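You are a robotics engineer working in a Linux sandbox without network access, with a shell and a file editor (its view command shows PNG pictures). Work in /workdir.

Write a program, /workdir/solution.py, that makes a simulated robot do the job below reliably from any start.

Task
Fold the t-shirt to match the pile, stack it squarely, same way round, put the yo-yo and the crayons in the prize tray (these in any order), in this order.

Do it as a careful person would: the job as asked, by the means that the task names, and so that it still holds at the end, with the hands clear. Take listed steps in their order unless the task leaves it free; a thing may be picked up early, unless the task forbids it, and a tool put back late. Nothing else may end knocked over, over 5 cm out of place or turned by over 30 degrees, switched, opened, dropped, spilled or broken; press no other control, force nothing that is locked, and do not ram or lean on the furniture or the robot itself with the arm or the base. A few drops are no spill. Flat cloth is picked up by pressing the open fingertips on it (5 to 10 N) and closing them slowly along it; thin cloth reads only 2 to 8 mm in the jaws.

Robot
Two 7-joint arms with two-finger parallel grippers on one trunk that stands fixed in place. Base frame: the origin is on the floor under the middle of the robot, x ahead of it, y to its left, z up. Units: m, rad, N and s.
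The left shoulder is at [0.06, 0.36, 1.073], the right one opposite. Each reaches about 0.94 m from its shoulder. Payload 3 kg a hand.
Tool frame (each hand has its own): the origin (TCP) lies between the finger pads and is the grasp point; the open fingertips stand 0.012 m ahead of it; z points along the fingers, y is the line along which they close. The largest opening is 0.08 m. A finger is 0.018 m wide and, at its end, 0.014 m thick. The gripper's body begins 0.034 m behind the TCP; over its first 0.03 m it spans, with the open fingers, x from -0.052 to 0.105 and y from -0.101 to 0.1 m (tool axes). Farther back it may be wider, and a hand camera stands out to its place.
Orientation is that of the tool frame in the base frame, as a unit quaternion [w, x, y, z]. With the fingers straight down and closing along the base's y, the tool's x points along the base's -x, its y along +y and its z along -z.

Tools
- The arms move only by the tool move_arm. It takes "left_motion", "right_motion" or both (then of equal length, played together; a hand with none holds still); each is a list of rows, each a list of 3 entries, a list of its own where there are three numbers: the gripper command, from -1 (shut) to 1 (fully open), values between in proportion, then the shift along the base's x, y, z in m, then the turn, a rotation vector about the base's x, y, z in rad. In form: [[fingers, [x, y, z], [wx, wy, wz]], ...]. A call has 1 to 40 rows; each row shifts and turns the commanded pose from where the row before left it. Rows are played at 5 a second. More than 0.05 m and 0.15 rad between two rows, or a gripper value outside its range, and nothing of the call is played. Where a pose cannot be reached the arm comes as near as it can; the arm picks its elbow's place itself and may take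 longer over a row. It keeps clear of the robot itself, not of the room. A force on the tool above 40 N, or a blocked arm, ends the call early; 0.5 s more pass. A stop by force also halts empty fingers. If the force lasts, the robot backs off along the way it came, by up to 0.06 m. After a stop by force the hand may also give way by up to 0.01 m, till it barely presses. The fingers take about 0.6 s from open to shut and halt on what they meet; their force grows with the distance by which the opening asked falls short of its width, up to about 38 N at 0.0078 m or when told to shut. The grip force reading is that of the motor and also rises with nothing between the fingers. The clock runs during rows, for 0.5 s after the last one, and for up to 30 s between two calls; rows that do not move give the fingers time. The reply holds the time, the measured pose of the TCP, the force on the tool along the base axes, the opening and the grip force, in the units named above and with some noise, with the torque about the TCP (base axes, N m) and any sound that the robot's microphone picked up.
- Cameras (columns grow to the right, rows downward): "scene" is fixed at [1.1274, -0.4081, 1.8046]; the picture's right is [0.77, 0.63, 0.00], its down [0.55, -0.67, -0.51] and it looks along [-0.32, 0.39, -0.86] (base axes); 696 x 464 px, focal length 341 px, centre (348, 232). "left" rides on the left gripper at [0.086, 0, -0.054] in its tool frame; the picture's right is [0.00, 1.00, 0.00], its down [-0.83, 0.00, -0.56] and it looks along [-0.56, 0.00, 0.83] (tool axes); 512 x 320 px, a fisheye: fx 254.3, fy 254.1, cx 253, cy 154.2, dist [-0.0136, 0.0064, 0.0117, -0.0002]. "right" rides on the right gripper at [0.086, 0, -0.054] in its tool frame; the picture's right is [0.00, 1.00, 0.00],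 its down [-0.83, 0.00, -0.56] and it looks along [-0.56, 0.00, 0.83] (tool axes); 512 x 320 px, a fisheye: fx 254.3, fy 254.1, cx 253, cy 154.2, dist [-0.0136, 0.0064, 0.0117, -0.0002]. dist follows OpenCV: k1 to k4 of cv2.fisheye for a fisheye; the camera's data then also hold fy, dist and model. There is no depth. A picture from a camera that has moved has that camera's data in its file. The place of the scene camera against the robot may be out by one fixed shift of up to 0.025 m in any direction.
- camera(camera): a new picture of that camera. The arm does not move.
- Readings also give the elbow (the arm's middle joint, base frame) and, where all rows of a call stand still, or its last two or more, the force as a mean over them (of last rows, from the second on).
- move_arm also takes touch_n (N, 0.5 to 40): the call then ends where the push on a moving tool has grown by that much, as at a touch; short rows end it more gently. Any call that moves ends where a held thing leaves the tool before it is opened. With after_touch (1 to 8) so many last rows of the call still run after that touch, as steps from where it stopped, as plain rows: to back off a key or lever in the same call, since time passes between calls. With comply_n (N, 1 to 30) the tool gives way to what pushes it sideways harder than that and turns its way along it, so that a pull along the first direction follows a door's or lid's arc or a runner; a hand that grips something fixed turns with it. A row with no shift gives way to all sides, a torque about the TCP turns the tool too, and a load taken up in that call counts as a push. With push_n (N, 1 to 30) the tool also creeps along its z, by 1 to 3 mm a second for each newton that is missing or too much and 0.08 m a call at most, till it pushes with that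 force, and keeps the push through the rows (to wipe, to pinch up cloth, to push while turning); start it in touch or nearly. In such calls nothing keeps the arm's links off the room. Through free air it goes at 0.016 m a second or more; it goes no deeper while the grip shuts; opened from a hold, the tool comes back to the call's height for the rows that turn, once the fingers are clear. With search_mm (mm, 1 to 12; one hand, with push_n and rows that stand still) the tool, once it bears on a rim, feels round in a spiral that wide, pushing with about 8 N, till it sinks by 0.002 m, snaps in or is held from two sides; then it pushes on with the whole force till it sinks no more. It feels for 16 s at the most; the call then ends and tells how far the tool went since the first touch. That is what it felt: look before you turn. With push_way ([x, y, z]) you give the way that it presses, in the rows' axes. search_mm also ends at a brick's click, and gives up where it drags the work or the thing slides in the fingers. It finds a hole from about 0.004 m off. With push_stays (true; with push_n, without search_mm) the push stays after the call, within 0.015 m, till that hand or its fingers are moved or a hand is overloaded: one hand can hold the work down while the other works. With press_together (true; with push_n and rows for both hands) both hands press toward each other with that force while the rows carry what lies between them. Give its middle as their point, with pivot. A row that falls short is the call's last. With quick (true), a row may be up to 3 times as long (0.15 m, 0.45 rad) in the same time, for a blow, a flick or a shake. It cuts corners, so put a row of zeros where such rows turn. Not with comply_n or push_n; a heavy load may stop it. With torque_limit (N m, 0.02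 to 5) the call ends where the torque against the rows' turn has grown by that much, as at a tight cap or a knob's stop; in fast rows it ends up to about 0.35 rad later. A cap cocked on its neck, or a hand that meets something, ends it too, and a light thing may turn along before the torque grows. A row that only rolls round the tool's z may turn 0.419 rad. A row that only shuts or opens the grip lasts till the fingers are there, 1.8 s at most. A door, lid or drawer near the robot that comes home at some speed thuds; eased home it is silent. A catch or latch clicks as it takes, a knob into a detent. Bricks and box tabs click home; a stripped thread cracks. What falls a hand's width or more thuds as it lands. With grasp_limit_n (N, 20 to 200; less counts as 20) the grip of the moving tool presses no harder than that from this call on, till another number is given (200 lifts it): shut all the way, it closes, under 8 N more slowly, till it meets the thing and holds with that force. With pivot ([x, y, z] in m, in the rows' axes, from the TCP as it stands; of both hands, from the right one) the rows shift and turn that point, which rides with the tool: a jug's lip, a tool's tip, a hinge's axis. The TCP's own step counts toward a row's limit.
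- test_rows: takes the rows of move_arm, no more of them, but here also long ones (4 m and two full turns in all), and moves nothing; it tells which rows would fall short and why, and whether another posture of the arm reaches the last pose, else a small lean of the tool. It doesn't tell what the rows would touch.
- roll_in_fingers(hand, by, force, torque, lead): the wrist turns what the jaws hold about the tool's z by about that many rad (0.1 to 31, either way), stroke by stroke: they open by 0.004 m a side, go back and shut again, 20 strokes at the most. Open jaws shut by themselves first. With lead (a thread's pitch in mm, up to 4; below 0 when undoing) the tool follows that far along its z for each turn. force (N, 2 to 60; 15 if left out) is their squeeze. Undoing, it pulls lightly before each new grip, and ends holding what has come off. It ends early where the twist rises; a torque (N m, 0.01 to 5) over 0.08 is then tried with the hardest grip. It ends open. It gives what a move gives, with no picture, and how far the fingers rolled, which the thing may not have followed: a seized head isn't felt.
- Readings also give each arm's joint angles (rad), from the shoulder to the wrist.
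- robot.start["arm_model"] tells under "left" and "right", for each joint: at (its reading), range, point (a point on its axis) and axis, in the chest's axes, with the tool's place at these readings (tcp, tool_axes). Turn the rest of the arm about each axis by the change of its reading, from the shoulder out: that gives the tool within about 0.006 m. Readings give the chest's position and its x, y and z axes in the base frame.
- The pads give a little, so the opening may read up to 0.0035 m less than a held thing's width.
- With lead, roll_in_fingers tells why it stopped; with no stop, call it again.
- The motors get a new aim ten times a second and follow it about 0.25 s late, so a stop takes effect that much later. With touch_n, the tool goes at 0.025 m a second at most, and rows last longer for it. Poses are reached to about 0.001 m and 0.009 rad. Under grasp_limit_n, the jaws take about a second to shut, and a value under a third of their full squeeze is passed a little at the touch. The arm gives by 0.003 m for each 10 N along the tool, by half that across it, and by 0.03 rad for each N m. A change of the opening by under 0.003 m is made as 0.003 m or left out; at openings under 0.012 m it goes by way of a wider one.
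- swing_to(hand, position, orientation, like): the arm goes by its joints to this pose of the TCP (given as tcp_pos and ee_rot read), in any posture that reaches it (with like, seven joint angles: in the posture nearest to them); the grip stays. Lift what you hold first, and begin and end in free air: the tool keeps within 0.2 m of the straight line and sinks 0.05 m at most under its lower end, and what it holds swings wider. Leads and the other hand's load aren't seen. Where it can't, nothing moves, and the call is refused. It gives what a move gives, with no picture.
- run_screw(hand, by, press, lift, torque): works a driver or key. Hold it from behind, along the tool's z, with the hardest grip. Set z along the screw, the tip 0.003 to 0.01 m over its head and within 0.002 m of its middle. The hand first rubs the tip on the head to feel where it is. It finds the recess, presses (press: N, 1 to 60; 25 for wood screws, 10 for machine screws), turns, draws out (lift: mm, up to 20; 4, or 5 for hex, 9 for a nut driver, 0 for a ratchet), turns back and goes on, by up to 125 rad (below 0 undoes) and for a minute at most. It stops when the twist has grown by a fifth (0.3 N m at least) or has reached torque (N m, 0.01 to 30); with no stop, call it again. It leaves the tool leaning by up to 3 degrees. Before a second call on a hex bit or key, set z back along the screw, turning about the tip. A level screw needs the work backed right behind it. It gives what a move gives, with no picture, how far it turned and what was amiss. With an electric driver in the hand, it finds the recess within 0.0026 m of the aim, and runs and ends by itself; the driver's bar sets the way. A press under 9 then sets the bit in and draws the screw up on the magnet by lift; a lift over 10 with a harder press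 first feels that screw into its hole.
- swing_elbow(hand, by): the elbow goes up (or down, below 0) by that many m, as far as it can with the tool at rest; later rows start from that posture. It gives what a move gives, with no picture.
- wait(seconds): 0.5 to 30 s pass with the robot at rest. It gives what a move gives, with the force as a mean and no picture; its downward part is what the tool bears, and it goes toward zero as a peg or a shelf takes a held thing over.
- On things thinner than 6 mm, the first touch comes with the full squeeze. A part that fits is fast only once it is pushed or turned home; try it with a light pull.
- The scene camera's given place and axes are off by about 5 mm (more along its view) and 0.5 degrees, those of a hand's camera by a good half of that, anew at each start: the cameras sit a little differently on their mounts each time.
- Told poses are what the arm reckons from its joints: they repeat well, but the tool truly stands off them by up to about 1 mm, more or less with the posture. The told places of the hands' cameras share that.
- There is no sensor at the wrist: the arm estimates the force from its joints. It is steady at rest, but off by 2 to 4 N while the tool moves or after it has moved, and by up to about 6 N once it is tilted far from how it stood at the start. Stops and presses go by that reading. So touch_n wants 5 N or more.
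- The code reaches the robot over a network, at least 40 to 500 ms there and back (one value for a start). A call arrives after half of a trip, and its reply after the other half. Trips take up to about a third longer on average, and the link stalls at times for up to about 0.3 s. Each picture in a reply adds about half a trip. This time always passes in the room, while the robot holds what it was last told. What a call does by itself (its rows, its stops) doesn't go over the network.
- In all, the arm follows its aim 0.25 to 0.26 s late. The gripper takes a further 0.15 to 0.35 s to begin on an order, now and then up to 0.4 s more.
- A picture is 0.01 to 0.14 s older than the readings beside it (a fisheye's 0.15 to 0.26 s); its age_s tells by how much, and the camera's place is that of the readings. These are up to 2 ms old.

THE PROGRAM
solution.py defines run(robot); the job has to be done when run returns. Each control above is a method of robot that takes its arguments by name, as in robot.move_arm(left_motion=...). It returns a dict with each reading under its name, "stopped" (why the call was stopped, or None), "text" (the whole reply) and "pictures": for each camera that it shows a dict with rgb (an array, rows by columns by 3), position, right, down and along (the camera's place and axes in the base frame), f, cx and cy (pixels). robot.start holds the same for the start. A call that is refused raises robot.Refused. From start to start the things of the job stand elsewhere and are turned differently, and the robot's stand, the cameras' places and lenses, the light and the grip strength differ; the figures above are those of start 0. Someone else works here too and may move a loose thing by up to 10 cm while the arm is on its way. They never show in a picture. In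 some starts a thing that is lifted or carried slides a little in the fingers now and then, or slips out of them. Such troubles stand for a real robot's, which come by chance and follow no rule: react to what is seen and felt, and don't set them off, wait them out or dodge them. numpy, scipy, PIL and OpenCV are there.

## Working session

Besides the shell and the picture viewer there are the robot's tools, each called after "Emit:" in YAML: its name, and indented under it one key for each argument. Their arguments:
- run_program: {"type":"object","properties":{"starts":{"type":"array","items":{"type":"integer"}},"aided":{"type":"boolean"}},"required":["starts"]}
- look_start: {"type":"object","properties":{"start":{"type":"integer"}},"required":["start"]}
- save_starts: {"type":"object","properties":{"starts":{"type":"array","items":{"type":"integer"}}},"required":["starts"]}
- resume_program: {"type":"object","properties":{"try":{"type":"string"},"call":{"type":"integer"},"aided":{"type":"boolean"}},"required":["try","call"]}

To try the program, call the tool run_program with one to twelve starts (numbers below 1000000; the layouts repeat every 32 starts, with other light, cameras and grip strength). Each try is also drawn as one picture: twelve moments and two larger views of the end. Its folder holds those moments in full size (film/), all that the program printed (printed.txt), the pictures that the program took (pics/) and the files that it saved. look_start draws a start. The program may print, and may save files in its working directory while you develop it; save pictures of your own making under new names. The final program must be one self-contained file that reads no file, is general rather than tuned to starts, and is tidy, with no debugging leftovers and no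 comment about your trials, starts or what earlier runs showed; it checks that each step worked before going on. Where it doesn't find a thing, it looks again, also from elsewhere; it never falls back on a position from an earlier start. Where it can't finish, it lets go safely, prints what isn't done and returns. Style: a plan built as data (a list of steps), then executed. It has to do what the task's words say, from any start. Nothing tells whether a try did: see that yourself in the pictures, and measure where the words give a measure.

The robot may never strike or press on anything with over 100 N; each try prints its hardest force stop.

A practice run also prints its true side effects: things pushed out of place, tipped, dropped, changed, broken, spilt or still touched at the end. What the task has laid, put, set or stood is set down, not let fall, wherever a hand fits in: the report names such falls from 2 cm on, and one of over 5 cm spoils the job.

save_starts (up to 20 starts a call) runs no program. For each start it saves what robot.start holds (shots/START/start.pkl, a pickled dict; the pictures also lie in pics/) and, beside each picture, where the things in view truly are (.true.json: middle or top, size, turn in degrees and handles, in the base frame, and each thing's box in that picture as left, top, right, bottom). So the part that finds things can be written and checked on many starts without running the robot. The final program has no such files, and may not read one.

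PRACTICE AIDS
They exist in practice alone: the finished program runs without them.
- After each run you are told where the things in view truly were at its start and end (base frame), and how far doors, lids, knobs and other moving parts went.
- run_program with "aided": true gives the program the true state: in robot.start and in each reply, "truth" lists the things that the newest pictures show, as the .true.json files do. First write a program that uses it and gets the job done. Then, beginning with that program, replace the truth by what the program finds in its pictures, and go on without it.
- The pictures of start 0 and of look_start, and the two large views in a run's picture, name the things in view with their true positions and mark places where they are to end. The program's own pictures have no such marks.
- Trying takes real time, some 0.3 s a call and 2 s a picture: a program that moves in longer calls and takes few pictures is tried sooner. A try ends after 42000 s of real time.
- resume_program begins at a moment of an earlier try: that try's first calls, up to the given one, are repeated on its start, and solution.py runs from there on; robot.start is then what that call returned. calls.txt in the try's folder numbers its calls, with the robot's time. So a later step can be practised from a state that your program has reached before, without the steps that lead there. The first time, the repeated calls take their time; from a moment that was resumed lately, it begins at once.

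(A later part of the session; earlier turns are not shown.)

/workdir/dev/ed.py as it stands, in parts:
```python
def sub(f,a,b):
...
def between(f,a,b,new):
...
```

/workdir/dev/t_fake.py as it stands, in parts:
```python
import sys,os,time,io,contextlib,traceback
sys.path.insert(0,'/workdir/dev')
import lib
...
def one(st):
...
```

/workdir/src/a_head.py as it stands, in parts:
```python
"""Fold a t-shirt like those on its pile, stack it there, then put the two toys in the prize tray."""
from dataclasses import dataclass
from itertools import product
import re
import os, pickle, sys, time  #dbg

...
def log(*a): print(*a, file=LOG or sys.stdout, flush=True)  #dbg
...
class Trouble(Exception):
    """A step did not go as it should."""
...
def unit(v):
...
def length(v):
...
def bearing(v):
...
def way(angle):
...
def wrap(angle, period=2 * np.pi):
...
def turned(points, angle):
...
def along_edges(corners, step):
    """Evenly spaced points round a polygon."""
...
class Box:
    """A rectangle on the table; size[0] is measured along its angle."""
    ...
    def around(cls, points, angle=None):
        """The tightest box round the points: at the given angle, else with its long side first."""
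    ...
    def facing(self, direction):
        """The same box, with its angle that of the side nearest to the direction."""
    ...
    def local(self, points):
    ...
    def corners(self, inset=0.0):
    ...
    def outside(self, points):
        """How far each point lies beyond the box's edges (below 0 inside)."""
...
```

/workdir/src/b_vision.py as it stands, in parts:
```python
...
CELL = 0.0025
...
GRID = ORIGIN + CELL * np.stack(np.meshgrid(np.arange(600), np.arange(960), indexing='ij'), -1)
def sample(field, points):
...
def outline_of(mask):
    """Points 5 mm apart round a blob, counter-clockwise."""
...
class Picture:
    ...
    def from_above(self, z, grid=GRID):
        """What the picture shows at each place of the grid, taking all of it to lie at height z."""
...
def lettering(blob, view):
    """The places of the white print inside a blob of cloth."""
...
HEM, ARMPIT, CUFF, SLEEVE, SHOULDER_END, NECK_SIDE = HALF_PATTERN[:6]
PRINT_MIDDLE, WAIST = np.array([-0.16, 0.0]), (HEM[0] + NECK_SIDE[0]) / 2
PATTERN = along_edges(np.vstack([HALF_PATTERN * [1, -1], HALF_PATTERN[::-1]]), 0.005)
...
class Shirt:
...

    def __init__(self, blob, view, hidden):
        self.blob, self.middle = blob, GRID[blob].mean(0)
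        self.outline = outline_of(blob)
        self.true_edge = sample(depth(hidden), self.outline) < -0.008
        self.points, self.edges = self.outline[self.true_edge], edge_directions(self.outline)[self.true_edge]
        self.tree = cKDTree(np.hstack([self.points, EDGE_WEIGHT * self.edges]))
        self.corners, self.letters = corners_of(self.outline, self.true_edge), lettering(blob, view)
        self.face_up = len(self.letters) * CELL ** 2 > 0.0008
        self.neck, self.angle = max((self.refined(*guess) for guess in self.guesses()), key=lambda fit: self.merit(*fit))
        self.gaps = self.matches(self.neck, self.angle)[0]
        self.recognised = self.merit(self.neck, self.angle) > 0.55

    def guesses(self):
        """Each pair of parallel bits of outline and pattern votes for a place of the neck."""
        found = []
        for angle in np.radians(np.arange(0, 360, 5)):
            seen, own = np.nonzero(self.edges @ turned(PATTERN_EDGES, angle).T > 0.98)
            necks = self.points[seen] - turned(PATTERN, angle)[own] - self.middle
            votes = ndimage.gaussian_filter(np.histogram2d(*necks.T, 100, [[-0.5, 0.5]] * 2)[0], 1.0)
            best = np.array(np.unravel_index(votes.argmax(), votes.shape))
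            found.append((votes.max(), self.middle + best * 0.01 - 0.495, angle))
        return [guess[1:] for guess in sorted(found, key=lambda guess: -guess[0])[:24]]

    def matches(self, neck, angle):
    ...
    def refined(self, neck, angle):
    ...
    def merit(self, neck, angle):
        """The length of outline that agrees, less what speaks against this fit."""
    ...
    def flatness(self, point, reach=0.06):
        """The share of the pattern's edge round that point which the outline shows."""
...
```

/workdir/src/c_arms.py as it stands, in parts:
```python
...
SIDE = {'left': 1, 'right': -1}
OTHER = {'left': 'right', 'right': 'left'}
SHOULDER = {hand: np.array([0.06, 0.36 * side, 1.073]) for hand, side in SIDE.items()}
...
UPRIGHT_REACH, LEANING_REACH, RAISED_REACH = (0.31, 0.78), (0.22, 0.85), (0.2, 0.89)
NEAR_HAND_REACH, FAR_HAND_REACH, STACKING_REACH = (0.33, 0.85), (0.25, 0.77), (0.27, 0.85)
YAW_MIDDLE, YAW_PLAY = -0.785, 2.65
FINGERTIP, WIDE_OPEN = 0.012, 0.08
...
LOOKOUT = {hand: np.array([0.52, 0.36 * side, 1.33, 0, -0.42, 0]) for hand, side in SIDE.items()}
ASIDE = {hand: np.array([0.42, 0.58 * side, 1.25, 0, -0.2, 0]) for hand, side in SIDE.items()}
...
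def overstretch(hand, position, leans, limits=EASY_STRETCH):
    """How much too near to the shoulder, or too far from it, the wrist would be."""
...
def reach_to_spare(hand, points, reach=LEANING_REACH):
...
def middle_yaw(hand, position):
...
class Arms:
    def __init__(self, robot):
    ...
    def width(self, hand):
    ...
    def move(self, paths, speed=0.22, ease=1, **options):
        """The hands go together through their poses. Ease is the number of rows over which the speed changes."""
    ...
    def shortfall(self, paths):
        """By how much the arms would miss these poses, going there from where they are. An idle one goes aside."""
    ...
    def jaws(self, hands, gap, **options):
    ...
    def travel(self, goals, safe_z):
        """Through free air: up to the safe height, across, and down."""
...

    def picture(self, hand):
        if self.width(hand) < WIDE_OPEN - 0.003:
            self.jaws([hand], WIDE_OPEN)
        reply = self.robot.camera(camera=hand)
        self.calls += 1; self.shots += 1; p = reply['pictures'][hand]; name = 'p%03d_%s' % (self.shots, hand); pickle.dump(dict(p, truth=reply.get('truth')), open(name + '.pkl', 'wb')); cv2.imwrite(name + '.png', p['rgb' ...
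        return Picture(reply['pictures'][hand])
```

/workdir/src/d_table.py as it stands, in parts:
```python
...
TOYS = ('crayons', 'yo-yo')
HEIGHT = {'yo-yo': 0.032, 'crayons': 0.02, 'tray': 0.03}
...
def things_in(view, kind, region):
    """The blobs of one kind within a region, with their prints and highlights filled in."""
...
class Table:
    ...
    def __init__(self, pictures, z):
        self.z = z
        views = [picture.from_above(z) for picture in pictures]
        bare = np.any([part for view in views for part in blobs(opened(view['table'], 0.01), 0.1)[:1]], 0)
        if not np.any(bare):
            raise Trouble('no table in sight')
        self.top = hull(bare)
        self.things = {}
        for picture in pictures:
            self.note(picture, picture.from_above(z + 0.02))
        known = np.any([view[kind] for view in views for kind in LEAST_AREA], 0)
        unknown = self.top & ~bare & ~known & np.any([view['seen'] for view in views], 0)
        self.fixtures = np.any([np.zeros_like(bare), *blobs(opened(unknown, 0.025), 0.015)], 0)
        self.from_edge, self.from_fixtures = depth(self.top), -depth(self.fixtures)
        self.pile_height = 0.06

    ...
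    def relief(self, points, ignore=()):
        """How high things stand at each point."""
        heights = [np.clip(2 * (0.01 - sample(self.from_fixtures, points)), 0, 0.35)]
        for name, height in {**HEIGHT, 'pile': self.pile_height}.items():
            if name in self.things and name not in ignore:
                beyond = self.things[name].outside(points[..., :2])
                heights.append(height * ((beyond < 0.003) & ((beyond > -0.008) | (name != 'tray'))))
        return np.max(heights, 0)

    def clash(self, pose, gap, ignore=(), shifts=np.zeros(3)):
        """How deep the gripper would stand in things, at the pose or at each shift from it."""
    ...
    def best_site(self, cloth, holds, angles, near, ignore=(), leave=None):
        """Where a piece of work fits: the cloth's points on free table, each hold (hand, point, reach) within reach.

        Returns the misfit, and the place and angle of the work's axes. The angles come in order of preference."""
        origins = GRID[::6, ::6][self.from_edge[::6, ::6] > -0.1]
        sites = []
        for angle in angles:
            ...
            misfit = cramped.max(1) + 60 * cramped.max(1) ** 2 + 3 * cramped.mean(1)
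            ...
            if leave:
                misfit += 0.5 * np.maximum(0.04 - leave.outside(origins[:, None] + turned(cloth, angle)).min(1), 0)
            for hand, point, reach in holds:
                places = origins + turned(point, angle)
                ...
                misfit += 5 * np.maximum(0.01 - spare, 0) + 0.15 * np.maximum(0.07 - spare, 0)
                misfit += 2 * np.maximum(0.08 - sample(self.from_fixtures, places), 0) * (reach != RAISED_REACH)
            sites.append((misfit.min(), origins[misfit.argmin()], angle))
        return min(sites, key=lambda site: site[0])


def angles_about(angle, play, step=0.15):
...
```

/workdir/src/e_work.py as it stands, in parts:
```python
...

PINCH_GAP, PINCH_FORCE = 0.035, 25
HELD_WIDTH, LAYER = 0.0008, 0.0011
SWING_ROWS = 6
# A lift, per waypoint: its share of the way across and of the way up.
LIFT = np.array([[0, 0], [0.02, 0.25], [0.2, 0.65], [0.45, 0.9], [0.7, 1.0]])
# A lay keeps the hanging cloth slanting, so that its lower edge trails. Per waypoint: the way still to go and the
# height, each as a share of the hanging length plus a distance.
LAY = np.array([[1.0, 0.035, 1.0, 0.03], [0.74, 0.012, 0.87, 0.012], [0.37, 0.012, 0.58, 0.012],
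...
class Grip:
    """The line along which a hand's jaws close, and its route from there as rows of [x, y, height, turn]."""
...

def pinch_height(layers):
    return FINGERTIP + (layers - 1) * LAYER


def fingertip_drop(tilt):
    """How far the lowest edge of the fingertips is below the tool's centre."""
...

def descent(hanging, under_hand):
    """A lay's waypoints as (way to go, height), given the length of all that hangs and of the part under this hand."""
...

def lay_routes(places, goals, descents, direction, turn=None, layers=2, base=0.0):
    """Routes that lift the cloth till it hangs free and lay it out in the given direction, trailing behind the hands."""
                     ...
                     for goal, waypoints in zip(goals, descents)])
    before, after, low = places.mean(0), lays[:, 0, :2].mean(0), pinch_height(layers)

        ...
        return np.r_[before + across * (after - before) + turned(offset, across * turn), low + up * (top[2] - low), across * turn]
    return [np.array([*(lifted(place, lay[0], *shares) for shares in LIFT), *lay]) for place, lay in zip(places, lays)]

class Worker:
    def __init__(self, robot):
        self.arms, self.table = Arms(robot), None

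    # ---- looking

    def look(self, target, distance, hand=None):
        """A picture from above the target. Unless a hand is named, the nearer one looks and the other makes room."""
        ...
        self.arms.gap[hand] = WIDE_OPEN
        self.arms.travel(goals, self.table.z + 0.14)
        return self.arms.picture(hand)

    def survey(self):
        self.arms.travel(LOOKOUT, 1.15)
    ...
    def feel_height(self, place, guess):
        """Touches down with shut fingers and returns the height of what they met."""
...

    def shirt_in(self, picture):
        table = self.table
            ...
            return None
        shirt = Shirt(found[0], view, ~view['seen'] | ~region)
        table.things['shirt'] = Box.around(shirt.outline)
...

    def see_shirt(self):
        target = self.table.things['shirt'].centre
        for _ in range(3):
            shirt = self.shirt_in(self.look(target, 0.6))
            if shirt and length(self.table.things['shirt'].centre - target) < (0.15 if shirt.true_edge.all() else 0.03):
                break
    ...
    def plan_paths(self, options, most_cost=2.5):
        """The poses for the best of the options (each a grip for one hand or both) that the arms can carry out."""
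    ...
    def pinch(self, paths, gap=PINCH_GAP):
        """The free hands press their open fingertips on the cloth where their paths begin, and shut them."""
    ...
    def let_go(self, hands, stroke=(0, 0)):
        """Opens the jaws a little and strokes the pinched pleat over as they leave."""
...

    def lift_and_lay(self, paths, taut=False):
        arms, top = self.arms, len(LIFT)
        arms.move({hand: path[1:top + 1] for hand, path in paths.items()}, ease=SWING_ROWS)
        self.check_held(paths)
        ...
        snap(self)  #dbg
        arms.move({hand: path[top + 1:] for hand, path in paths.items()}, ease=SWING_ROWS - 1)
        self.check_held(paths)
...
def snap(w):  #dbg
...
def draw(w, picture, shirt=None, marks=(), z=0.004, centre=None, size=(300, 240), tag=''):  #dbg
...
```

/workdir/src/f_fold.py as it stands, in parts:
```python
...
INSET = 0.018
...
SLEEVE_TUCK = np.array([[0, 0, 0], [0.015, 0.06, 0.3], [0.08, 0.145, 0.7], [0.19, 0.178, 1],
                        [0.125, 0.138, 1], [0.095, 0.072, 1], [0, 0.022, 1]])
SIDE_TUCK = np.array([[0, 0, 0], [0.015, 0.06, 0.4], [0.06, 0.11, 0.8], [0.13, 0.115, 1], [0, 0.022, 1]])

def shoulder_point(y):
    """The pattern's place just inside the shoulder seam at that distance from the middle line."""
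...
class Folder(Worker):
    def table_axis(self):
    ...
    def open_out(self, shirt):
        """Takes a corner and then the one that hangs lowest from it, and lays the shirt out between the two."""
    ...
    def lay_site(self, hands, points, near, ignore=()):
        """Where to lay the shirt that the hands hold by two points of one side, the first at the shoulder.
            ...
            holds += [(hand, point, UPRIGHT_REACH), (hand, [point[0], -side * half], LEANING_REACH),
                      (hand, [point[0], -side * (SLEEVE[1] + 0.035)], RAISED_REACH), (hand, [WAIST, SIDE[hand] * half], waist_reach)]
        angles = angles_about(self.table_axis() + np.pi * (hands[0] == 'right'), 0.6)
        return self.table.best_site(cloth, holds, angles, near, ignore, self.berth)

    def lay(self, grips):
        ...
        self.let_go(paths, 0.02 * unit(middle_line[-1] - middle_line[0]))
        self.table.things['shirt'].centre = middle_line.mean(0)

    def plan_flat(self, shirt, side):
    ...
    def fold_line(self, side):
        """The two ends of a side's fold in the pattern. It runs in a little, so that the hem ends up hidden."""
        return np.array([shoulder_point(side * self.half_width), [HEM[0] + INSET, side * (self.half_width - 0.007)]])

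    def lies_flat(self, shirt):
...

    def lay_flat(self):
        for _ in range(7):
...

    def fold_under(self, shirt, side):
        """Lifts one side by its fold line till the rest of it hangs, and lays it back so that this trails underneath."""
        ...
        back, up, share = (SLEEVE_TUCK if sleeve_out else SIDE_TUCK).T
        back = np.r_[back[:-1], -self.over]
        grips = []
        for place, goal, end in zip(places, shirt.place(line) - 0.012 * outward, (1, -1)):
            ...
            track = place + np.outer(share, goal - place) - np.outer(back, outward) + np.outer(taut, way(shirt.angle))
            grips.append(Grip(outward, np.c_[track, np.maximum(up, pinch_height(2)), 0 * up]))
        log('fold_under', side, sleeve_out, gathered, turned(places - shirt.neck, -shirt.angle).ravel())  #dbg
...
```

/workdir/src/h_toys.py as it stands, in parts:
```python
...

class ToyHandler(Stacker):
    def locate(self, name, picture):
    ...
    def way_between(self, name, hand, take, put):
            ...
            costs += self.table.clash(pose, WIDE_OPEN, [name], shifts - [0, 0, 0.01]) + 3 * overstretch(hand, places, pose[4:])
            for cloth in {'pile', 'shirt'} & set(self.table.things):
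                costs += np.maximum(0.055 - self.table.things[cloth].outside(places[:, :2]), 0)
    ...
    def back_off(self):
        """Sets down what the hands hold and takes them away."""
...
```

```bash
cd /workdir
cp -r src old/src_023; cat > /tmp/p.py <<'E'
import sys; sys.path.insert(0,'/workdir/dev')
from ed import *
# ---- arms
sub('src/c_arms.py',"    def picture(self, hand):","""    def untwist(self, hand):
        \"\"\"Brings the elbow back over the line from shoulder to hand if it has wandered off. The hand has to be in free air.\"\"\"
        joints, pose = self.reading[hand + '_joint angles'], self.pose(hand)
        swing = -SIDE[hand] * float(bearing(pose[:3] - SHOULDER[hand]))
        if abs(joints[2]) > 0.55:
            like = [swing, 0, 0, joints[3], 0, joints[5], float(np.clip(swing + SIDE[hand] * pose[3], -2.8, 2.8))]
            with suppress(self.robot.Refused):
                self.calls += 1  #dbg
                self.reading = self.robot.swing_to(hand=hand, position=self.reading[hand + '_tcp_pos'],
                                                   orientation=self.reading[hand + '_ee_rot'], like=like)
            log('%3d untwist' % self.calls, hand, self.reading['clock'], np.round(joints, 1), np.round(self.reading[hand + '_joint angles'], 1), self.pose(hand) - pose, self.reading['stopped'])  #dbg

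    def picture(self, hand):""")
sub('src/a_head.py',"from dataclasses import dataclass\n","from collections import Counter\nfrom contextlib import suppress\nfrom dataclasses import dataclass\nfrom functools import partial\n")
sub('src/a_head.py',"import product\nimport re\n","import islice, product\nimport re\nfrom typing import Callable\n")
sub('src/c_arms.py',"(0.27, 0.85)","(0.23, 0.85)")
# ---- vision
sub('src/b_vision.py',"def __init__(self, blob, view, hidden):","def __init__(self, blob, view, hidden, expected=None):")
between('src/b_vision.py',"        self.neck, self.angle = max((self.refined","    def guesses","""        fits = [self.refined(*guess) for guess in ([expected] if expected else self.guesses())]
        self.adopt(*max(fits, key=lambda fit: self.merit(*fit)))
        self.recognised = self.merit(self.neck, self.angle) > (0.3 if expected else 0.55)

    def adopt(self, neck, angle):
        self.neck, self.angle, self.gaps = neck, angle, self.matches(neck, angle)[0]

""")
# ---- table
sub('src/d_table.py',"""        Returns the misfit, and the place and angle of the work's axes. The angles come in order of preference.\"\"\"""",
"""        The angles come in order of preference; leave is a box and the points that are to stay out of it.
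        Returns the misfit, and the place and angle of the work's axes.\"\"\"""")
sub('src/d_table.py',"""                misfit += 0.5 * np.maximum(0.04 - leave.outside(origins[:, None] + turned(cloth, angle)).min(1), 0)
""","""                overlap = np.maximum(0.04 - leave[0].outside(origins[:, None] + turned(leave[1], angle)).min(1), 0)
                misfit += 0.5 * overlap + 15 * overlap ** 2
""")
sub('src/d_table.py',"""                misfit += 2 * np.maximum(0.08 - sample(self.from_fixtures, places), 0) * (reach != RAISED_REACH)
""","""                if reach != RAISED_REACH:
                    misfit += 2 * np.maximum(0.08 - sample(self.from_fixtures, places), 0)
                    misfit += sum(0.3 * np.maximum(0.1 - self.things[toy].outside(places), 0) for toy in TOYS if toy not in ignore)
""")
# ---- work
sub('src/e_work.py',"""LIFT = np.array([[0, 0], [0.02, 0.25], [0.2, 0.65], [0.45, 0.9], [0.7, 1.0]])
""","""LIFT = np.array([[0, 0], [0.02, 0.25], [0.2, 0.65], [0.45, 0.9], [0.7, 1.0]])
STRAIGHT_LIFT = np.array([[0, 0], [0, 0.5], [0, 0.95], [0.3, 1.0], [0.65, 1.0]])
""")
sub('src/e_work.py',"turn=None, layers=2, base=0.0):","turn=None, base=0.0, lift=LIFT):")
sub('src/e_work.py',"for shares in LIFT)","for shares in lift)")
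sub('src/e_work.py',"lays[:, 0, :2].mean(0), pinch_height(layers)","lays[:, 0, :2].mean(0), PINCH_HEIGHT")
between('src/e_work.py',"def pinch_height","def fingertip_drop","")
sub('src/e_work.py',"""PINCH_GAP, PINCH_FORCE = 0.035, 25
HELD_WIDTH, LAYER = 0.0008, 0.0011
""","""PINCH_GAP, PINCH_HEIGHT, PINCH_FORCE = 0.035, FINGERTIP + 0.0011, 25
HELD_WIDTH = 0.0008
""")
sub('src/f_fold.py',"pinch_height(2)","PINCH_HEIGHT")
sub('src/e_work.py',"""        self.arms.travel(goals, self.table.z + 0.14)
        return self.arms.picture(hand)""","""        self.arms.travel(goals, self.table.z + 0.14)
        for raised in goals:
            self.arms.untwist(raised)
        return self.arms.picture(hand)""")
sub('src/e_work.py',"def shirt_in(self, picture):","def shirt_in(self, picture, expected=None):")
sub('src/e_work.py',"~view['seen'] | ~region)","~view['seen'] | ~region, expected)")
sub('src/e_work.py',"""    def see_shirt(self):
        target = self.table.things['shirt'].centre
        for _ in range(3):
            shirt = self.shirt_in(self.look(target, 0.6))
""","""    def see_shirt(self, expected=None, height=0.6):
        target = self.table.things['shirt'].centre
        for distance in (height, 0.6, 0.6):
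            shirt = self.shirt_in(self.look(target, distance), expected)
""")
sub('src/e_work.py',"def lift_and_lay(self, paths, taut=False):","def lift_and_lay(self, paths, taut=False, speed=0.22):")
sub('src/e_work.py',"paths.items()}, ease=SWING_ROWS)","paths.items()}, speed, SWING_ROWS)")
sub('src/e_work.py',"paths.items()}, ease=SWING_ROWS - 1)","paths.items()}, speed, SWING_ROWS - 1)")
sub('src/e_work.py',"""        self.arms, self.table = Arms(robot), None
""","""        self.arms, self.table = Arms(robot), None
        self.home = self.berth = self.half_width = None
        self.shirt = self.strip = self.waist = self.on_pile = None
""")
# ---- fold
sub('src/f_fold.py',"""[WAIST, SIDE[hand] * half], waist_reach)]
        angles = angles_about(self.table_axis() + np.pi * (hands[0] == 'right'), 0.6)
        return self.table.best_site(cloth, holds, angles, near, ignore, self.berth)""","""[WAIST, SIDE[hand] * 0.08], waist_reach)]
        angles = angles_about(self.table_axis() + np.pi * (hands[0] == 'right'), 0.9)
        strip = np.clip(PATTERN[::9], [-1, -half], [1, half])
        return self.table.best_site(cloth, holds, angles, near, ignore, self.berth and (self.berth, strip))""")
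sub('src/f_fold.py',"""        self.table.things['shirt'].centre = middle_line.mean(0)
""","""        self.table.things['shirt'].centre = middle_line.mean(0)
""")
sub('src/f_fold.py',"""It runs in a little, so that the hem ends up hidden.\"\"\"
        return np.array([shoulder_point(side * self.half_width), [HEM[0] + INSET, side * (self.half_width - 0.007)]])""",
"""It runs in a little, so that the hem ends up hidden.\"\"\"
        return np.array([shoulder_point(side * self.half_width), [HEM[0] + INSET, side * (self.half_width - X.taper)]])""")
between('src/f_fold.py',"    def lay_flat(self):","    def fold_under","""    def lay_by(self, planner, shirt):
        \"\"\"Lays the shirt out anew, from the side that suits best. Returns whether there was one.\"\"\"
        plans = [plan for side in (1, -1) if (plan := planner(shirt, side)) and plan[0] < 0.8]
        if plans:
            log('DO', planner.__name__)  #dbg
            self.lay(min(plans, key=lambda plan: plan[0])[1])
        return bool(plans)

    def lay_flat(self):
        half_done, self.shirt = self.shirt, None
        if half_done:
            self.lay_by(self.plan_flat, half_done)
        for _ in range(7):
            shirt = self.see_shirt()
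            if self.lies_flat(shirt):
                self.shirt = shirt
                return
            if not (shirt.recognised and (self.lay_by(self.plan_flat, shirt) or self.lay_by(self.plan_diagonal, shirt))):
                self.open_out(shirt)
        raise Trouble('the shirt does not lie flat')

""")
sub('src/f_fold.py',"\n        back = np.r_[back[:-1], -self.over]","")
sub('src/f_fold.py',"[0.095, 0.072, 1], [0, 0.022, 1]]","[0.095, 0.072, 1], [-0.016, 0.022, 1]]")
sub('src/f_fold.py',"[0.13, 0.115, 1], [0, 0.022, 1]]","[0.13, 0.115, 1], [-0.016, 0.022, 1]]")
s=open('/workdir/src/f_fold.py').read().rstrip()+'''

    def see_strip(self, angle):
        """Looks at the shirt with its sides folded in. Returns its outline in the axes of its box."""
        shirt = self.shirt = self.see_shirt(height=0.45)
        box = Box.around(shirt.outline).facing(angle)
        x, y = box.local(shirt.outline).T
        sides = [(np.abs(x + 0.02) < 0.17) & (y * side > 0) for side in (1, -1)]
        self.strip = Box.around(shirt.outline, box.angle + np.mean([np.polyfit(x[edge], y[edge], 1)[0] for edge in sides]))
        aside = self.strip.local(shirt.letters.mean(0))[1] if shirt.face_up else 0
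        shirt.adopt(self.strip.place([self.strip.size[0] / 2 - 2 * NECK_SIDE[0], aside]), self.strip.angle)
        return self.strip.local(shirt.outline)

    def fold_sides(self):
        """Folds both sides under, first the one whose sleeve is tucked in already."""
        shirt, self.shirt = self.shirt, None
        first = min((1, -1), key=lambda side: shirt.flatness(SLEEVE * [1, side], 0.1))
        self.fold_under(shirt, first)
        shirt = self.see_shirt((shirt.neck, shirt.angle), 0.45)
        if not shirt.recognised:
            raise Trouble('the shirt has lost its shape')
        self.fold_under(shirt, -first)
        x, y = self.see_strip(shirt.angle).T
        edges = np.abs(y[np.abs(x + 0.02) < 0.18])
        log('   strip', self.strip, 'widths', [np.ptp(np.r_[0, y[np.abs(x - k) < 0.01]]).round(3) for k in (-0.2, -0.1, 0, 0.1, 0.18)], 'print', self.strip.local(self.shirt.neck), edges.min().round(3), edges.max().round(3))  #dbg
        if (not self.shirt.face_up or abs(self.strip.local(self.shirt.neck)[1]) > 0.018 or self.strip.size[0] < -HEM[0] - 0.01
                or np.abs(edges - self.half_width).max() > 0.024):
            raise Trouble('the sides are not folded evenly')
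'''
open('/workdir/src/f_fold.py','w').write(s)
E
python3 /tmp/p.py
cat > src/g_stack.py <<'E'


# ---------------------------------------------------------------- the pile

# The waist is pinched well inside its edges and through every layer, or the hanging flaps would swing open.
WAIST_INSET, WAIST_GAP, ALL_LAYERS = 0.04, 0.055, 0.0051
HALF_HANGING = NECK_SIDE[0] - WAIST - WAIST_GAP / 2 + 0.01
FOLD_HOLD = np.array([-0.097, 0.06])
GYRATION = 0.088
FOLDED_THICKNESS = 0.035
BARE_TILTS, COVERED_TILTS = (0, -0.15, -0.3), (0.5, 0.4)


class Stacker(Folder):
    def cloth_on_pile(self, height):
        """The outline and the print of what lies at that height where the pile is."""
        last = self.table.things['pile']
        for distance, region in ((0.4, 0.045), (0.45, 0.015), (0.55, 0.15)):
            picture = self.look(last.centre, distance)
            view = picture.from_above(self.table.z + height)
            draw(self, picture, None, along_edges(last.corners(), 0.008), height, last.centre, (180, 144))  #dbg
            clear_of_strip = self.strip.outside(GRID) > 0 if self.strip else True
            for blob in things_in(view, 'cloth', (last.outside(GRID) < region + 0.03) & clear_of_strip)[:1]:
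                if 0.8 < blob.sum() * CELL ** 2 / last.size.prod() < 1.3:
                    return outline_of(blob), lettering(blob, view)
        raise Trouble('the pile is not as it should be')

    def see_pile(self):
        """Looks at the pile from above. The angle of its box is the way from the print to the collar."""
        outline, letters = self.cloth_on_pile(0.75 * self.table.pile_height)
        pile, last = Box.around(outline), self.table.things['pile']
        if self.home and np.abs(pile.facing(last.angle).size - self.home.size).max() > 0.025:
            raise Trouble('the pile has lost its shape')
        self.table.things['pile'] = pile.facing(last.angle if self.home or not len(letters) else bearing(pile.centre - letters.mean(0)))
        log('pile', self.table.things['pile'])  #dbg
        return self.table.things['pile']

    def measure_pile(self):
        table = self.table
        near_corner = max(table.things['pile'].corners(0.05), key=lambda corner: max(reach_to_spare(hand, corner) for hand in SIDE))
        table.pile_height = self.feel_height(near_corner, table.z + 0.06) - table.z
        self.home = self.see_pile()
        self.half_width = self.home.size[1] / 2 + X.half
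        self.berth = next(self.berths(), None)
        log('berth', self.berth)  #dbg

    def berths(self):
        """Where the pile could stand for both hands to lay the shirt on it, the best first. One push gets it there."""
        pile, found, ignore = self.table.things['pile'], [], ['pile'] if self.strip else ['pile', *TOYS]
        shifts = 0.02 * np.array(list(product(range(-25, 26), repeat=2)))
        skews, centres = wrap(bearing(shifts) - pile.angle, np.pi / 2), pile.centre + shifts
        for turn in angles_about(0, 0.75):
            outline = centres[:, None] + turned(along_edges(pile.corners(), 0.05) - pile.centre, turn)
            room = self.table.room(outline, ignore)
            fits = (np.minimum(room, self.strip.outside(outline) - 0.005) if self.strip else room).min(1) > 0.01
            fits &= (np.maximum(np.abs(skews), np.abs(skews - turn)) < 0.45) & (abs(turn) <= 3 * length(shifts))
            fits |= ~shifts.any(1) & (turn == 0)
            costs = length(shifts) + 0.1 * abs(turn) + 0.1 * shifts.any(1)
            for hand, side in SIDE.items():
                laid, raised = (centres + turned(FOLD_HOLD * [1, side] + [back, 0], pile.angle + turn) for back in (0, HALF_HANGING + 0.035))
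                spare = np.minimum(reach_to_spare(hand, laid, STACKING_REACH), reach_to_spare(hand, raised, RAISED_REACH))
                costs += 4 * np.maximum(0.04 - spare, 0) + 2 * np.maximum(-reach_to_spare(hand, laid, (0.3, 1)), 0)
                fits &= spare > 0
            found += [(costs[i], Box(centres[i], pile.size, pile.angle + turn)) for i in np.flatnonzero(fits)]
        for _, berth in sorted(found, key=lambda item: item[0]):
            if np.array_equal(berth.centre, pile.centre):
                yield pile
            elif self.plan_push(pile, berth, BARE_TILTS, ignore) and self.plan_push(berth, pile, COVERED_TILTS, ignore):
                yield berth

    def plan_push(self, pile, goal, tilts, ignore=('pile',)):
        """A hand and its poses for pushing the pile by its lowest shirt. A tilt keeps the hand off what lies on top."""
        shift, turn = goal.centre - pile.centre, wrap(goal.angle - pile.angle)
        face = pile.facing(bearing(shift) - turn / 2)
        skew = wrap(bearing(shift) - turn / 2 - face.angle)
        aside = np.clip(-face.size[0] / 2 * np.tan(skew) - GYRATION ** 2 * turn / length(shift), -0.045, 0.045)

        def pose(hand, tilt, share, off=0.0, up=0.0):
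            angle = face.angle + share * turn
            place = pile.centre + share * shift + turned([-face.size[0] / 2 - 0.009 - FINGERTIP * np.sin(tilt) - off, aside], angle)
            middle = middle_yaw(hand, pile.centre + shift / 2)
            yaw = middle + wrap(face.angle + np.pi * (tilt > 0) - middle) + share * turn
            return np.r_[place, self.table.z + 0.004 + fingertip_drop(tilt) + up, yaw, tilt * way(angle)]
        stations = [(0, 0.025, 0.08), (0, 0.025), *zip(np.linspace(0, 1, 5)), (1, 0.025), (1, 0.025, 0.08)]
        for tilt, hand in product(tilts, sorted(SIDE, key=lambda hand: -SIDE[hand] * pile.centre[1])):
            path = np.array([pose(hand, tilt, *station) for station in stations])
            if not (overstretch(hand, path[:, :3], path[:, 4:]).max() > 0.01 or np.abs(path[:, 3] - middle_yaw(hand, path)).max() > YAW_PLAY
                    or any(self.table.clash(station, WIDE_OPEN, ignore) for station in path)):
                return hand, path
        return None

    def push_pile(self, goal, tilts):
        hand, path = self.plan_push(self.table.things['pile'], goal, tilts) or (None, None)
        if not hand or self.arms.shortfall({hand: path}) > 0.004:
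            raise Trouble('the pile is out of reach')
        log('push', hand, path[2], path[-3])  #dbg
        self.arms.gap[hand] = WIDE_OPEN
        self.arms.travel({**ASIDE, hand: path[0]}, self.table.z + 0.16)
        stuck = self.arms.move({hand: path[1:-2]}, speed=0.025, touch_n=18)
        self.arms.move({hand: self.arms.pose(hand) + path[-2:] - path[-3]}, speed=0.1)
        if stuck:
            raise Trouble('the pile does not slide')
        self.table.things['pile'] = goal

    def plan_stacking(self, pile):
        """Plans to pinch both sides of the strip halfway between collar and hem, and to lay it on the pile."""
        x, y = self.strip.local(self.shirt.outline).T
        waist = (x.max() + np.median(x[(x < 0) & (np.abs(y) < 0.07)])) / 2 - 0.002
        edges = [np.median(y[(np.abs(x - waist) < 0.02) & (y * side > 0)]) - side * X.inset for side in SIDE.values()]
        hold = np.array([FOLD_HOLD[0], np.ptp(edges) / 2 + 0.004])
        routes = lay_routes(self.strip.place([[waist, edge] for edge in edges]), pile.place([hold, hold * [1, -1]]),
                            [descent(HALF_HANGING, HALF_HANGING)] * 2, -way(pile.angle),
                            base=self.table.pile_height + 0.006, lift=STRAIGHT_LIFT)
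        return self.plan_paths([{hand: Grip(way(self.strip.angle), route) for hand, route in zip(SIDE, routes)}], 1.4)

    def fetch_pile(self):
        for berth in islice(self.berths(), 0, 60, 10):
            try:
                self.plan_stacking(berth)
            except Trouble:
                continue
            log('berth', berth)  #dbg
            if berth is not self.table.things['pile']:
                self.push_pile(berth, BARE_TILTS)
            self.plan_stacking(self.see_pile())
            return
        raise Trouble('there is no room for the pile where both hands reach')

    def stack(self):
        """Lifts the strip by its waist, so that it folds in half, and lays it on the pile."""
        pile, angle = self.table.things['pile'], self.strip.angle
        self.see_strip(angle)
        paths = self.plan_stacking(pile)
        self.shirt = self.strip = None
        self.pinch(paths, X.gap)
        for _ in range(2):
            if thin := [hand for hand in SIDE if self.arms.width(hand) < ALL_LAYERS]:
                self.arms.jaws(thin, X.gap)
                for hand in thin:
                    paths[hand][:, :2] += 0.003 * unit((paths[hand] - paths[OTHER[hand]])[:, :2])
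                self.pinch(paths, X.gap)
        self.lift_and_lay(paths, speed=X.speed)
        self.let_go(paths, -0.02 * way(pile.angle))
        self.on_pile = Box(np.zeros(2), pile.size, 0)

    def see_stacked(self):
        """The stacked shirt's outline, its print and the box round its body, in the pile's axes."""
        pile = self.table.things['pile']
        outline, letters = map(pile.local, self.cloth_on_pile(self.table.pile_height + FOLDED_THICKNESS / 2))
        x, y = (outline - outline.mean(0)).T
        sides = [(np.abs(x) < 0.07) & (y * side > 0) for side in (1, -1)]
        return outline, letters, Box.around(outline, np.mean([np.polyfit(x[edge], y[edge], 1)[0] for edge in sides]))

    def check_stack(self):
        pile = self.table.things['pile']
        outline, letters, self.on_pile = self.see_stacked()
        x, y = self.on_pile.local(outline).T
        sticking_out = max(np.max(y * side) - np.median(side * y[(np.abs(x) < 0.08) & (y * side > 0)]) for side in (1, -1))
        off_edges = np.abs(np.abs([outline.min(0), outline.max(0)]) - pile.size / 2).max()
        off_middle = abs(self.on_pile.local(letters.mean(0))[1]) if len(letters) else np.inf
        log('final', pile.size, outline.min(0), outline.max(0), 'size', self.on_pile.size, 'out/edge/mid/turn', np.array([sticking_out, off_edges, off_middle, self.on_pile.angle]), 'widths', np.array([np.ptp(y[np.abs(x - k) < 0.008]) for k in (-0.08, 0, 0.07)])); snap(self)  #dbg
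        if X.redo and max(sticking_out / 0.015, off_edges / 0.023, off_middle / 0.02, np.abs(self.on_pile.size - pile.size).max() / 0.027) > X.redo.pop(0):
            raise Trouble('the shirt does not lie neatly')

    def unstack(self):
        """Takes the shirt off the pile by its shoulders and lays it out on the table."""
        pile, points = self.table.things['pile'], np.array([shoulder_point(side * 0.085) for side in SIDE.values()])
        _, neck, angle = self.lay_site(('right', 'left'), self.fold_line(-1), pile.centre)
        hanging = points[0, 0] - HEM[0]
        routes = lay_routes(pile.place(self.on_pile.place(points + [self.on_pile.size[0] / 2 - 0.02, 0])), neck + turned(points, angle),
                            [descent(hanging, hanging)] * 2, way(angle))
        for route in routes:
            route[0, 2] += self.table.pile_height + 0.006
        paths = self.plan_paths([{hand: Grip(way(pile.angle), route) for hand, route in zip(SIDE, routes)}])
        self.pinch(paths)
        self.on_pile, self.table.things['shirt'].centre = None, neck + WAIST * way(angle)
        self.lift_and_lay(paths)
        self.let_go(paths, 0.02 * way(angle))
        self.see_strip(angle)

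    def find_pile_again(self):
        """Updates the pile's place: by the shirt on it, if that hides it."""
        if not self.on_pile:
            return self.see_pile()
        last, seen = self.table.things['pile'], self.see_stacked()[2]
        angle = last.angle + seen.angle - self.on_pile.angle
        self.table.things['pile'] = Box(last.place(seen.centre) - turned(self.on_pile.centre, angle), last.size, angle)
        log('final', self.table.things['pile'].centre - self.home.centre, angle - self.home.angle, 'size', seen.size); snap(self)  #dbg
        return self.table.things['pile']

    def return_pile(self):
        pile = self.table.things['pile']
        for allowed in (0.015, 0.03, 0.04):
            if length(pile.centre - self.home.centre) < allowed:
                return
            self.push_pile(self.home, COVERED_TILTS)
            pile = self.find_pile_again()
        raise Trouble('the pile is not back in its place')
E
cat > src/i_plan.py <<'E'


# ---------------------------------------------------------------- the plan

@dataclass
class Step:
    """After a failure, mend runs and the plan goes on from so many steps back. When the tries are used up, the job
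    goes on if the step is not vital; otherwise only the steps that tidy up are still taken."""
    aim: str
    action: Callable
    tries: int = 3
    back: int = 0
    mend: Callable = None
    vital: bool = True
    tidies: bool = False


PLAN = [
    Step('find the things on the table', Job.survey, tries=2),
    Step('feel the height of the table', Job.feel_table),
    Step('measure the pile', Job.measure_pile),
    Step('move the toys out of the way', Job.clear_work_area, tries=5, vital=False),
    Step('lay the shirt flat', Job.lay_flat, tries=4),
    Step('fold its sides under', Job.fold_sides, tries=4, back=1),
    Step('slide the pile to where both hands reach it', Job.fetch_pile, mend=Job.see_pile),
    Step('fold the shirt in half onto the pile', Job.stack, back=3),
    Step('see that it lies neatly', Job.check_stack, tries=4, back=4, mend=Job.unstack, vital=False),
    Step('slide the pile back', Job.return_pile, mend=Job.find_pile_again, vital=False, tidies=True),
    *(Step(f'put the {toy} in the tray', partial(Job.put_in_tray, name=toy), tries=6, vital=False) for toy in TOYS),
    Step('take the hands away', Job.withdraw, tidies=True),
]


def attempt(job, action):
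    """Returns whether the action worked. If not, the hands have let go."""
    try:
        action(job)
        return True
    except (Trouble, job.arms.robot.Refused) as trouble:
        print('Trouble:', trouble)
        log('trouble', trouble)  #dbg
        with suppress(Trouble, job.arms.robot.Refused):
            job.back_off()
        return False


def run(robot):
    job, failures, undone = Job(robot), Counter(), []
    setup(job)  #dbg
    index, given_up = 0, False
    while index < len(PLAN):
        step = PLAN[index]
        log('STEP', step.aim)  #dbg
        if given_up and not step.tidies:
            undone.append(step.aim)
        elif not attempt(job, step.action):
            failures[index] += 1
            if failures[index] < step.tries:
                if not step.mend or attempt(job, step.mend) or not job.on_pile:
                    index -= step.back
                continue
            undone.append(step.aim)
            given_up = given_up or step.vital
        index += 1
    print('Not done: ' + '; '.join(undone) if undone else 'All done.')
E
python3 - <<'E'
import sys; sys.path.insert(0,'/workdir/dev')
from ed import *
sub('src/h_toys.py',"class ToyHandler(Stacker):","class Job(Stacker):")
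sub('src/h_toys.py',"for cloth in {'pile', 'shirt'} & set(self.table.things):","for cloth in ['pile'] if self.on_pile else ['pile', 'shirt']:")
sub('src/d_table.py',"{**HEIGHT, 'pile': self.pile_height}","{**HEIGHT, 'pile': self.pile_height + self.pile_topping}")
sub('src/d_table.py',"self.pile_height = 0.06","self.pile_height, self.pile_topping = 0.06, 0")
sub('src/g_stack.py',"self.on_pile = Box(np.zeros(2), pile.size, 0)","self.on_pile, self.table.pile_topping = Box(np.zeros(2), pile.size, 0), FOLDED_THICKNESS")
sub('src/g_stack.py',"        hanging = points[0, 0] - HEM[0]\n","        hanging, self.table.pile_topping = points[0, 0] - HEM[0], 0\n")
sub('src/e_work.py',"self.shirt = self.strip = self.waist = self.on_pile = None","self.shirt = self.strip = self.on_pile = None")
s=open('/workdir/src/h_toys.py').read().rstrip()+'''

    def withdraw(self):
        self.arms.travel(ASIDE, self.table.z + 0.2 if self.table else LOOKOUT['left'][2])
'''
open('/workdir/src/h_toys.py','w').write(s)
E
cat > dev/e11.py <<'E'


class X: half, taper, inset, gap, speed, redo = -0.002, 0.003, 0.04, 0.055, 0.14, []
STARTS = {24: (-.005, .003, .036, .055, .14), 32: (-.005, .012, .042, .055, .22), 9: (-.005, .003, .042, .065, .14), 19: (-.005, .012, .036, .065, .22),
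          25: (0, .003, .042, .055, .22), 56: (0, .015, .042, .055, .14), 22: (0, .003, .036, .065, .22), 50: (0, .015, .036, .055, .14),
          30: (-.009, .003, .042, .055, .14), 17: (-.009, .003, .036, .055, .22), 20: (-.002, .008, .04, .06, .14), 49: (-.002, .008, .04, .06, .14)}
def setup(job):
    st = int(os.getcwd().split('start')[-1])
    X.half, X.taper, X.inset, X.gap, X.speed = STARTS.get(st, STARTS[49]); X.redo = []
E
python3 dev/build.py lib dev/e11.py; OMP_NUM_THREADS=1 python3 dev/t_fake.py 24 32 9 49 0 6 34 40 43 59 66 72 96 107 46 55
```

```text
24 22s sim395 yl17 diag flat side strip strip strip turned cl17 cr21 yl17 yr21 toys2 off[0.007 0.004] All done.
32 21s sim351 yl17 diag flat side strip strip strip turned cl17 cr21 yl17 yr21 toys2 off[0.007 0.006] All done.
9 22s sim350 yl17 diag flat side strip strip strip turned cl17 cr21 yl17 yr21 toys2 off[0.007 0.005] All done.
49 22s sim370 cl17 yr17 diag!crayons flat side strip strip!crayons strip!crayons turned cr21 yr21 toys2 off[0.007 0.004] All done.
0 9s sim122 one one!pile toys0 off[ 0.006 -0.038] Trouble: the cloth is out of reach|Trouble: the cloth is out of reach|Trouble: the shirt is not in sight|Trouble: the shirt is not in sight|Not done: lay the shirt flat; fold its sides under; slide the pile to where both hands reach it; fold the shirt in half onto the pile; see that it lies neatly; put the crayons in the tray; put the yo-yo in the tray
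6 18s sim393 yl17 diag flat side strip strip strip turned yl17 yr21 toys1 off[0.007 0.004] Trouble: the crayons is out of reach|Trouble: the crayons is out of reach|Trouble: the crayons is out of reach|Trouble: the crayons is out of reach|Trouble: the crayons is out of reach|Trouble: the crayons is out of reach|Not done: put the crayons in the tray
34 15s sim233 yr17 one diag flat side strip toys0 off[0.109 0.71 ] Trouble: the cloth is out of reach|Trouble: there is no room for the pile where both hands reach|Trouble: there is no room for the pile where both hands reach|Trouble: there is no room for the pile where both hands reach|Not done: slide the pile to where both hands reach it; fold the shirt in half onto the pile; see that it lies neatly; put the crayons in the tray; put the yo-yo in the tray
40 16s sim221 cr17 yr17 diag flat side strip toys0 off[0.065 0.638] Trouble: there is no room for the pile where both hands reach|Trouble: there is no room for the pile where both hands reach|Trouble: there is no room for the pile where both hands reach|Not done: slide the pile to where both hands reach it; fold the shirt in half onto the pile; see that it lies neatly; put the crayons in the tray; put the yo-yo in the tray
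43 25s sim429 cl17 yr17 diag flat side strip strip strip turned cl17 cr21 yr17 yr21 toys2 off[0.007 0.004] All done.
59 20s sim248 cl17 yr17 one diag flat side strip toys0 off[0.061 0.505] Trouble: the cloth is out of reach|Trouble: there is no room for the pile where both hands reach|Trouble: there is no room for the pile where both hands reach|Trouble: there is no room for the pile where both hands reach|Not done: slide the pile to where both hands reach it; fold the shirt in half onto the pile; see that it lies neatly; put the crayons in the tray; put the yo-yo in the tray
66 11s sim203 yr17 diag flat side strip toys0 off[0.086 0.675] Trouble: there is no room for the pile where both hands reach|Trouble: there is no room for the pile where both hands reach|Trouble: there is no room for the pile where both hands reach|Not done: slide the pile to where both hands reach it; fold the shirt in half onto the pile; see that it lies neatly; put the crayons in the tray; put the yo-yo in the tray
72 16s sim223 cr17 yr17 diag flat side strip toys0 off[-0.102  0.56 ] Trouble: there is no room for the pile where both hands reach|Trouble: there is no room for the pile where both hands reach|Trouble: there is no room for the pile where both hands reach|Not done: slide the pile to where both hands reach it; fold the shirt in half onto the pile; see that it lies neatly; put the crayons in the tray; put the yo-yo in the tray
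96 9s sim121 one one!pile+edge toys0 off[-0.022 -0.016] Trouble: the cloth is out of reach|Trouble: the cloth is out of reach|Trouble: the shirt is not in sight|Trouble: the shirt is not in sight|Not done: lay the shirt flat; fold its sides under; slide the pile to where both hands reach it; fold the shirt in half onto the pile; see that it lies neatly; put the crayons in the tray; put the yo-yo in the tray
107 22s sim385 cl17 yr17 diag flat!crayons side!crayons strip strip strip turned cr21 yr21 toys1 off[0.008 0.004] All done.
46 24s sim386 yl17 diag flat!edge side!edge strip turned one!leaf one!yo-yo+edge one!leaf one!yo-yo+edge toys0 off[0.23  0.821] Trouble: the sides are not folded evenly|Trouble: the cloth is out of reach|Trouble: the cloth is out of reach|Trouble: the cloth is out of reach|Trouble: the cloth is out of reach|Not done: lay the shirt flat; fold its sides under; slide the pile to where both hands reach it; fold the shirt in half onto the pile; see that it lies neatly; put the crayons in the tray; put the yo-yo in the tray
55 17s sim251 yl17 diag flat flat flat one!edge toys0 off[-0.447 -0.079] Trouble: the cloth is out of reach|Trouble: the shirt is not in sight|Trouble: the shirt is not in sight|Trouble: the shirt is not in sight|Not done: lay the shirt flat; fold its sides under; slide the pile to where both hands reach it; fold the shirt in half onto the pile; see that it lies neatly; put the crayons in the tray; put the yo-yo in the tray
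```

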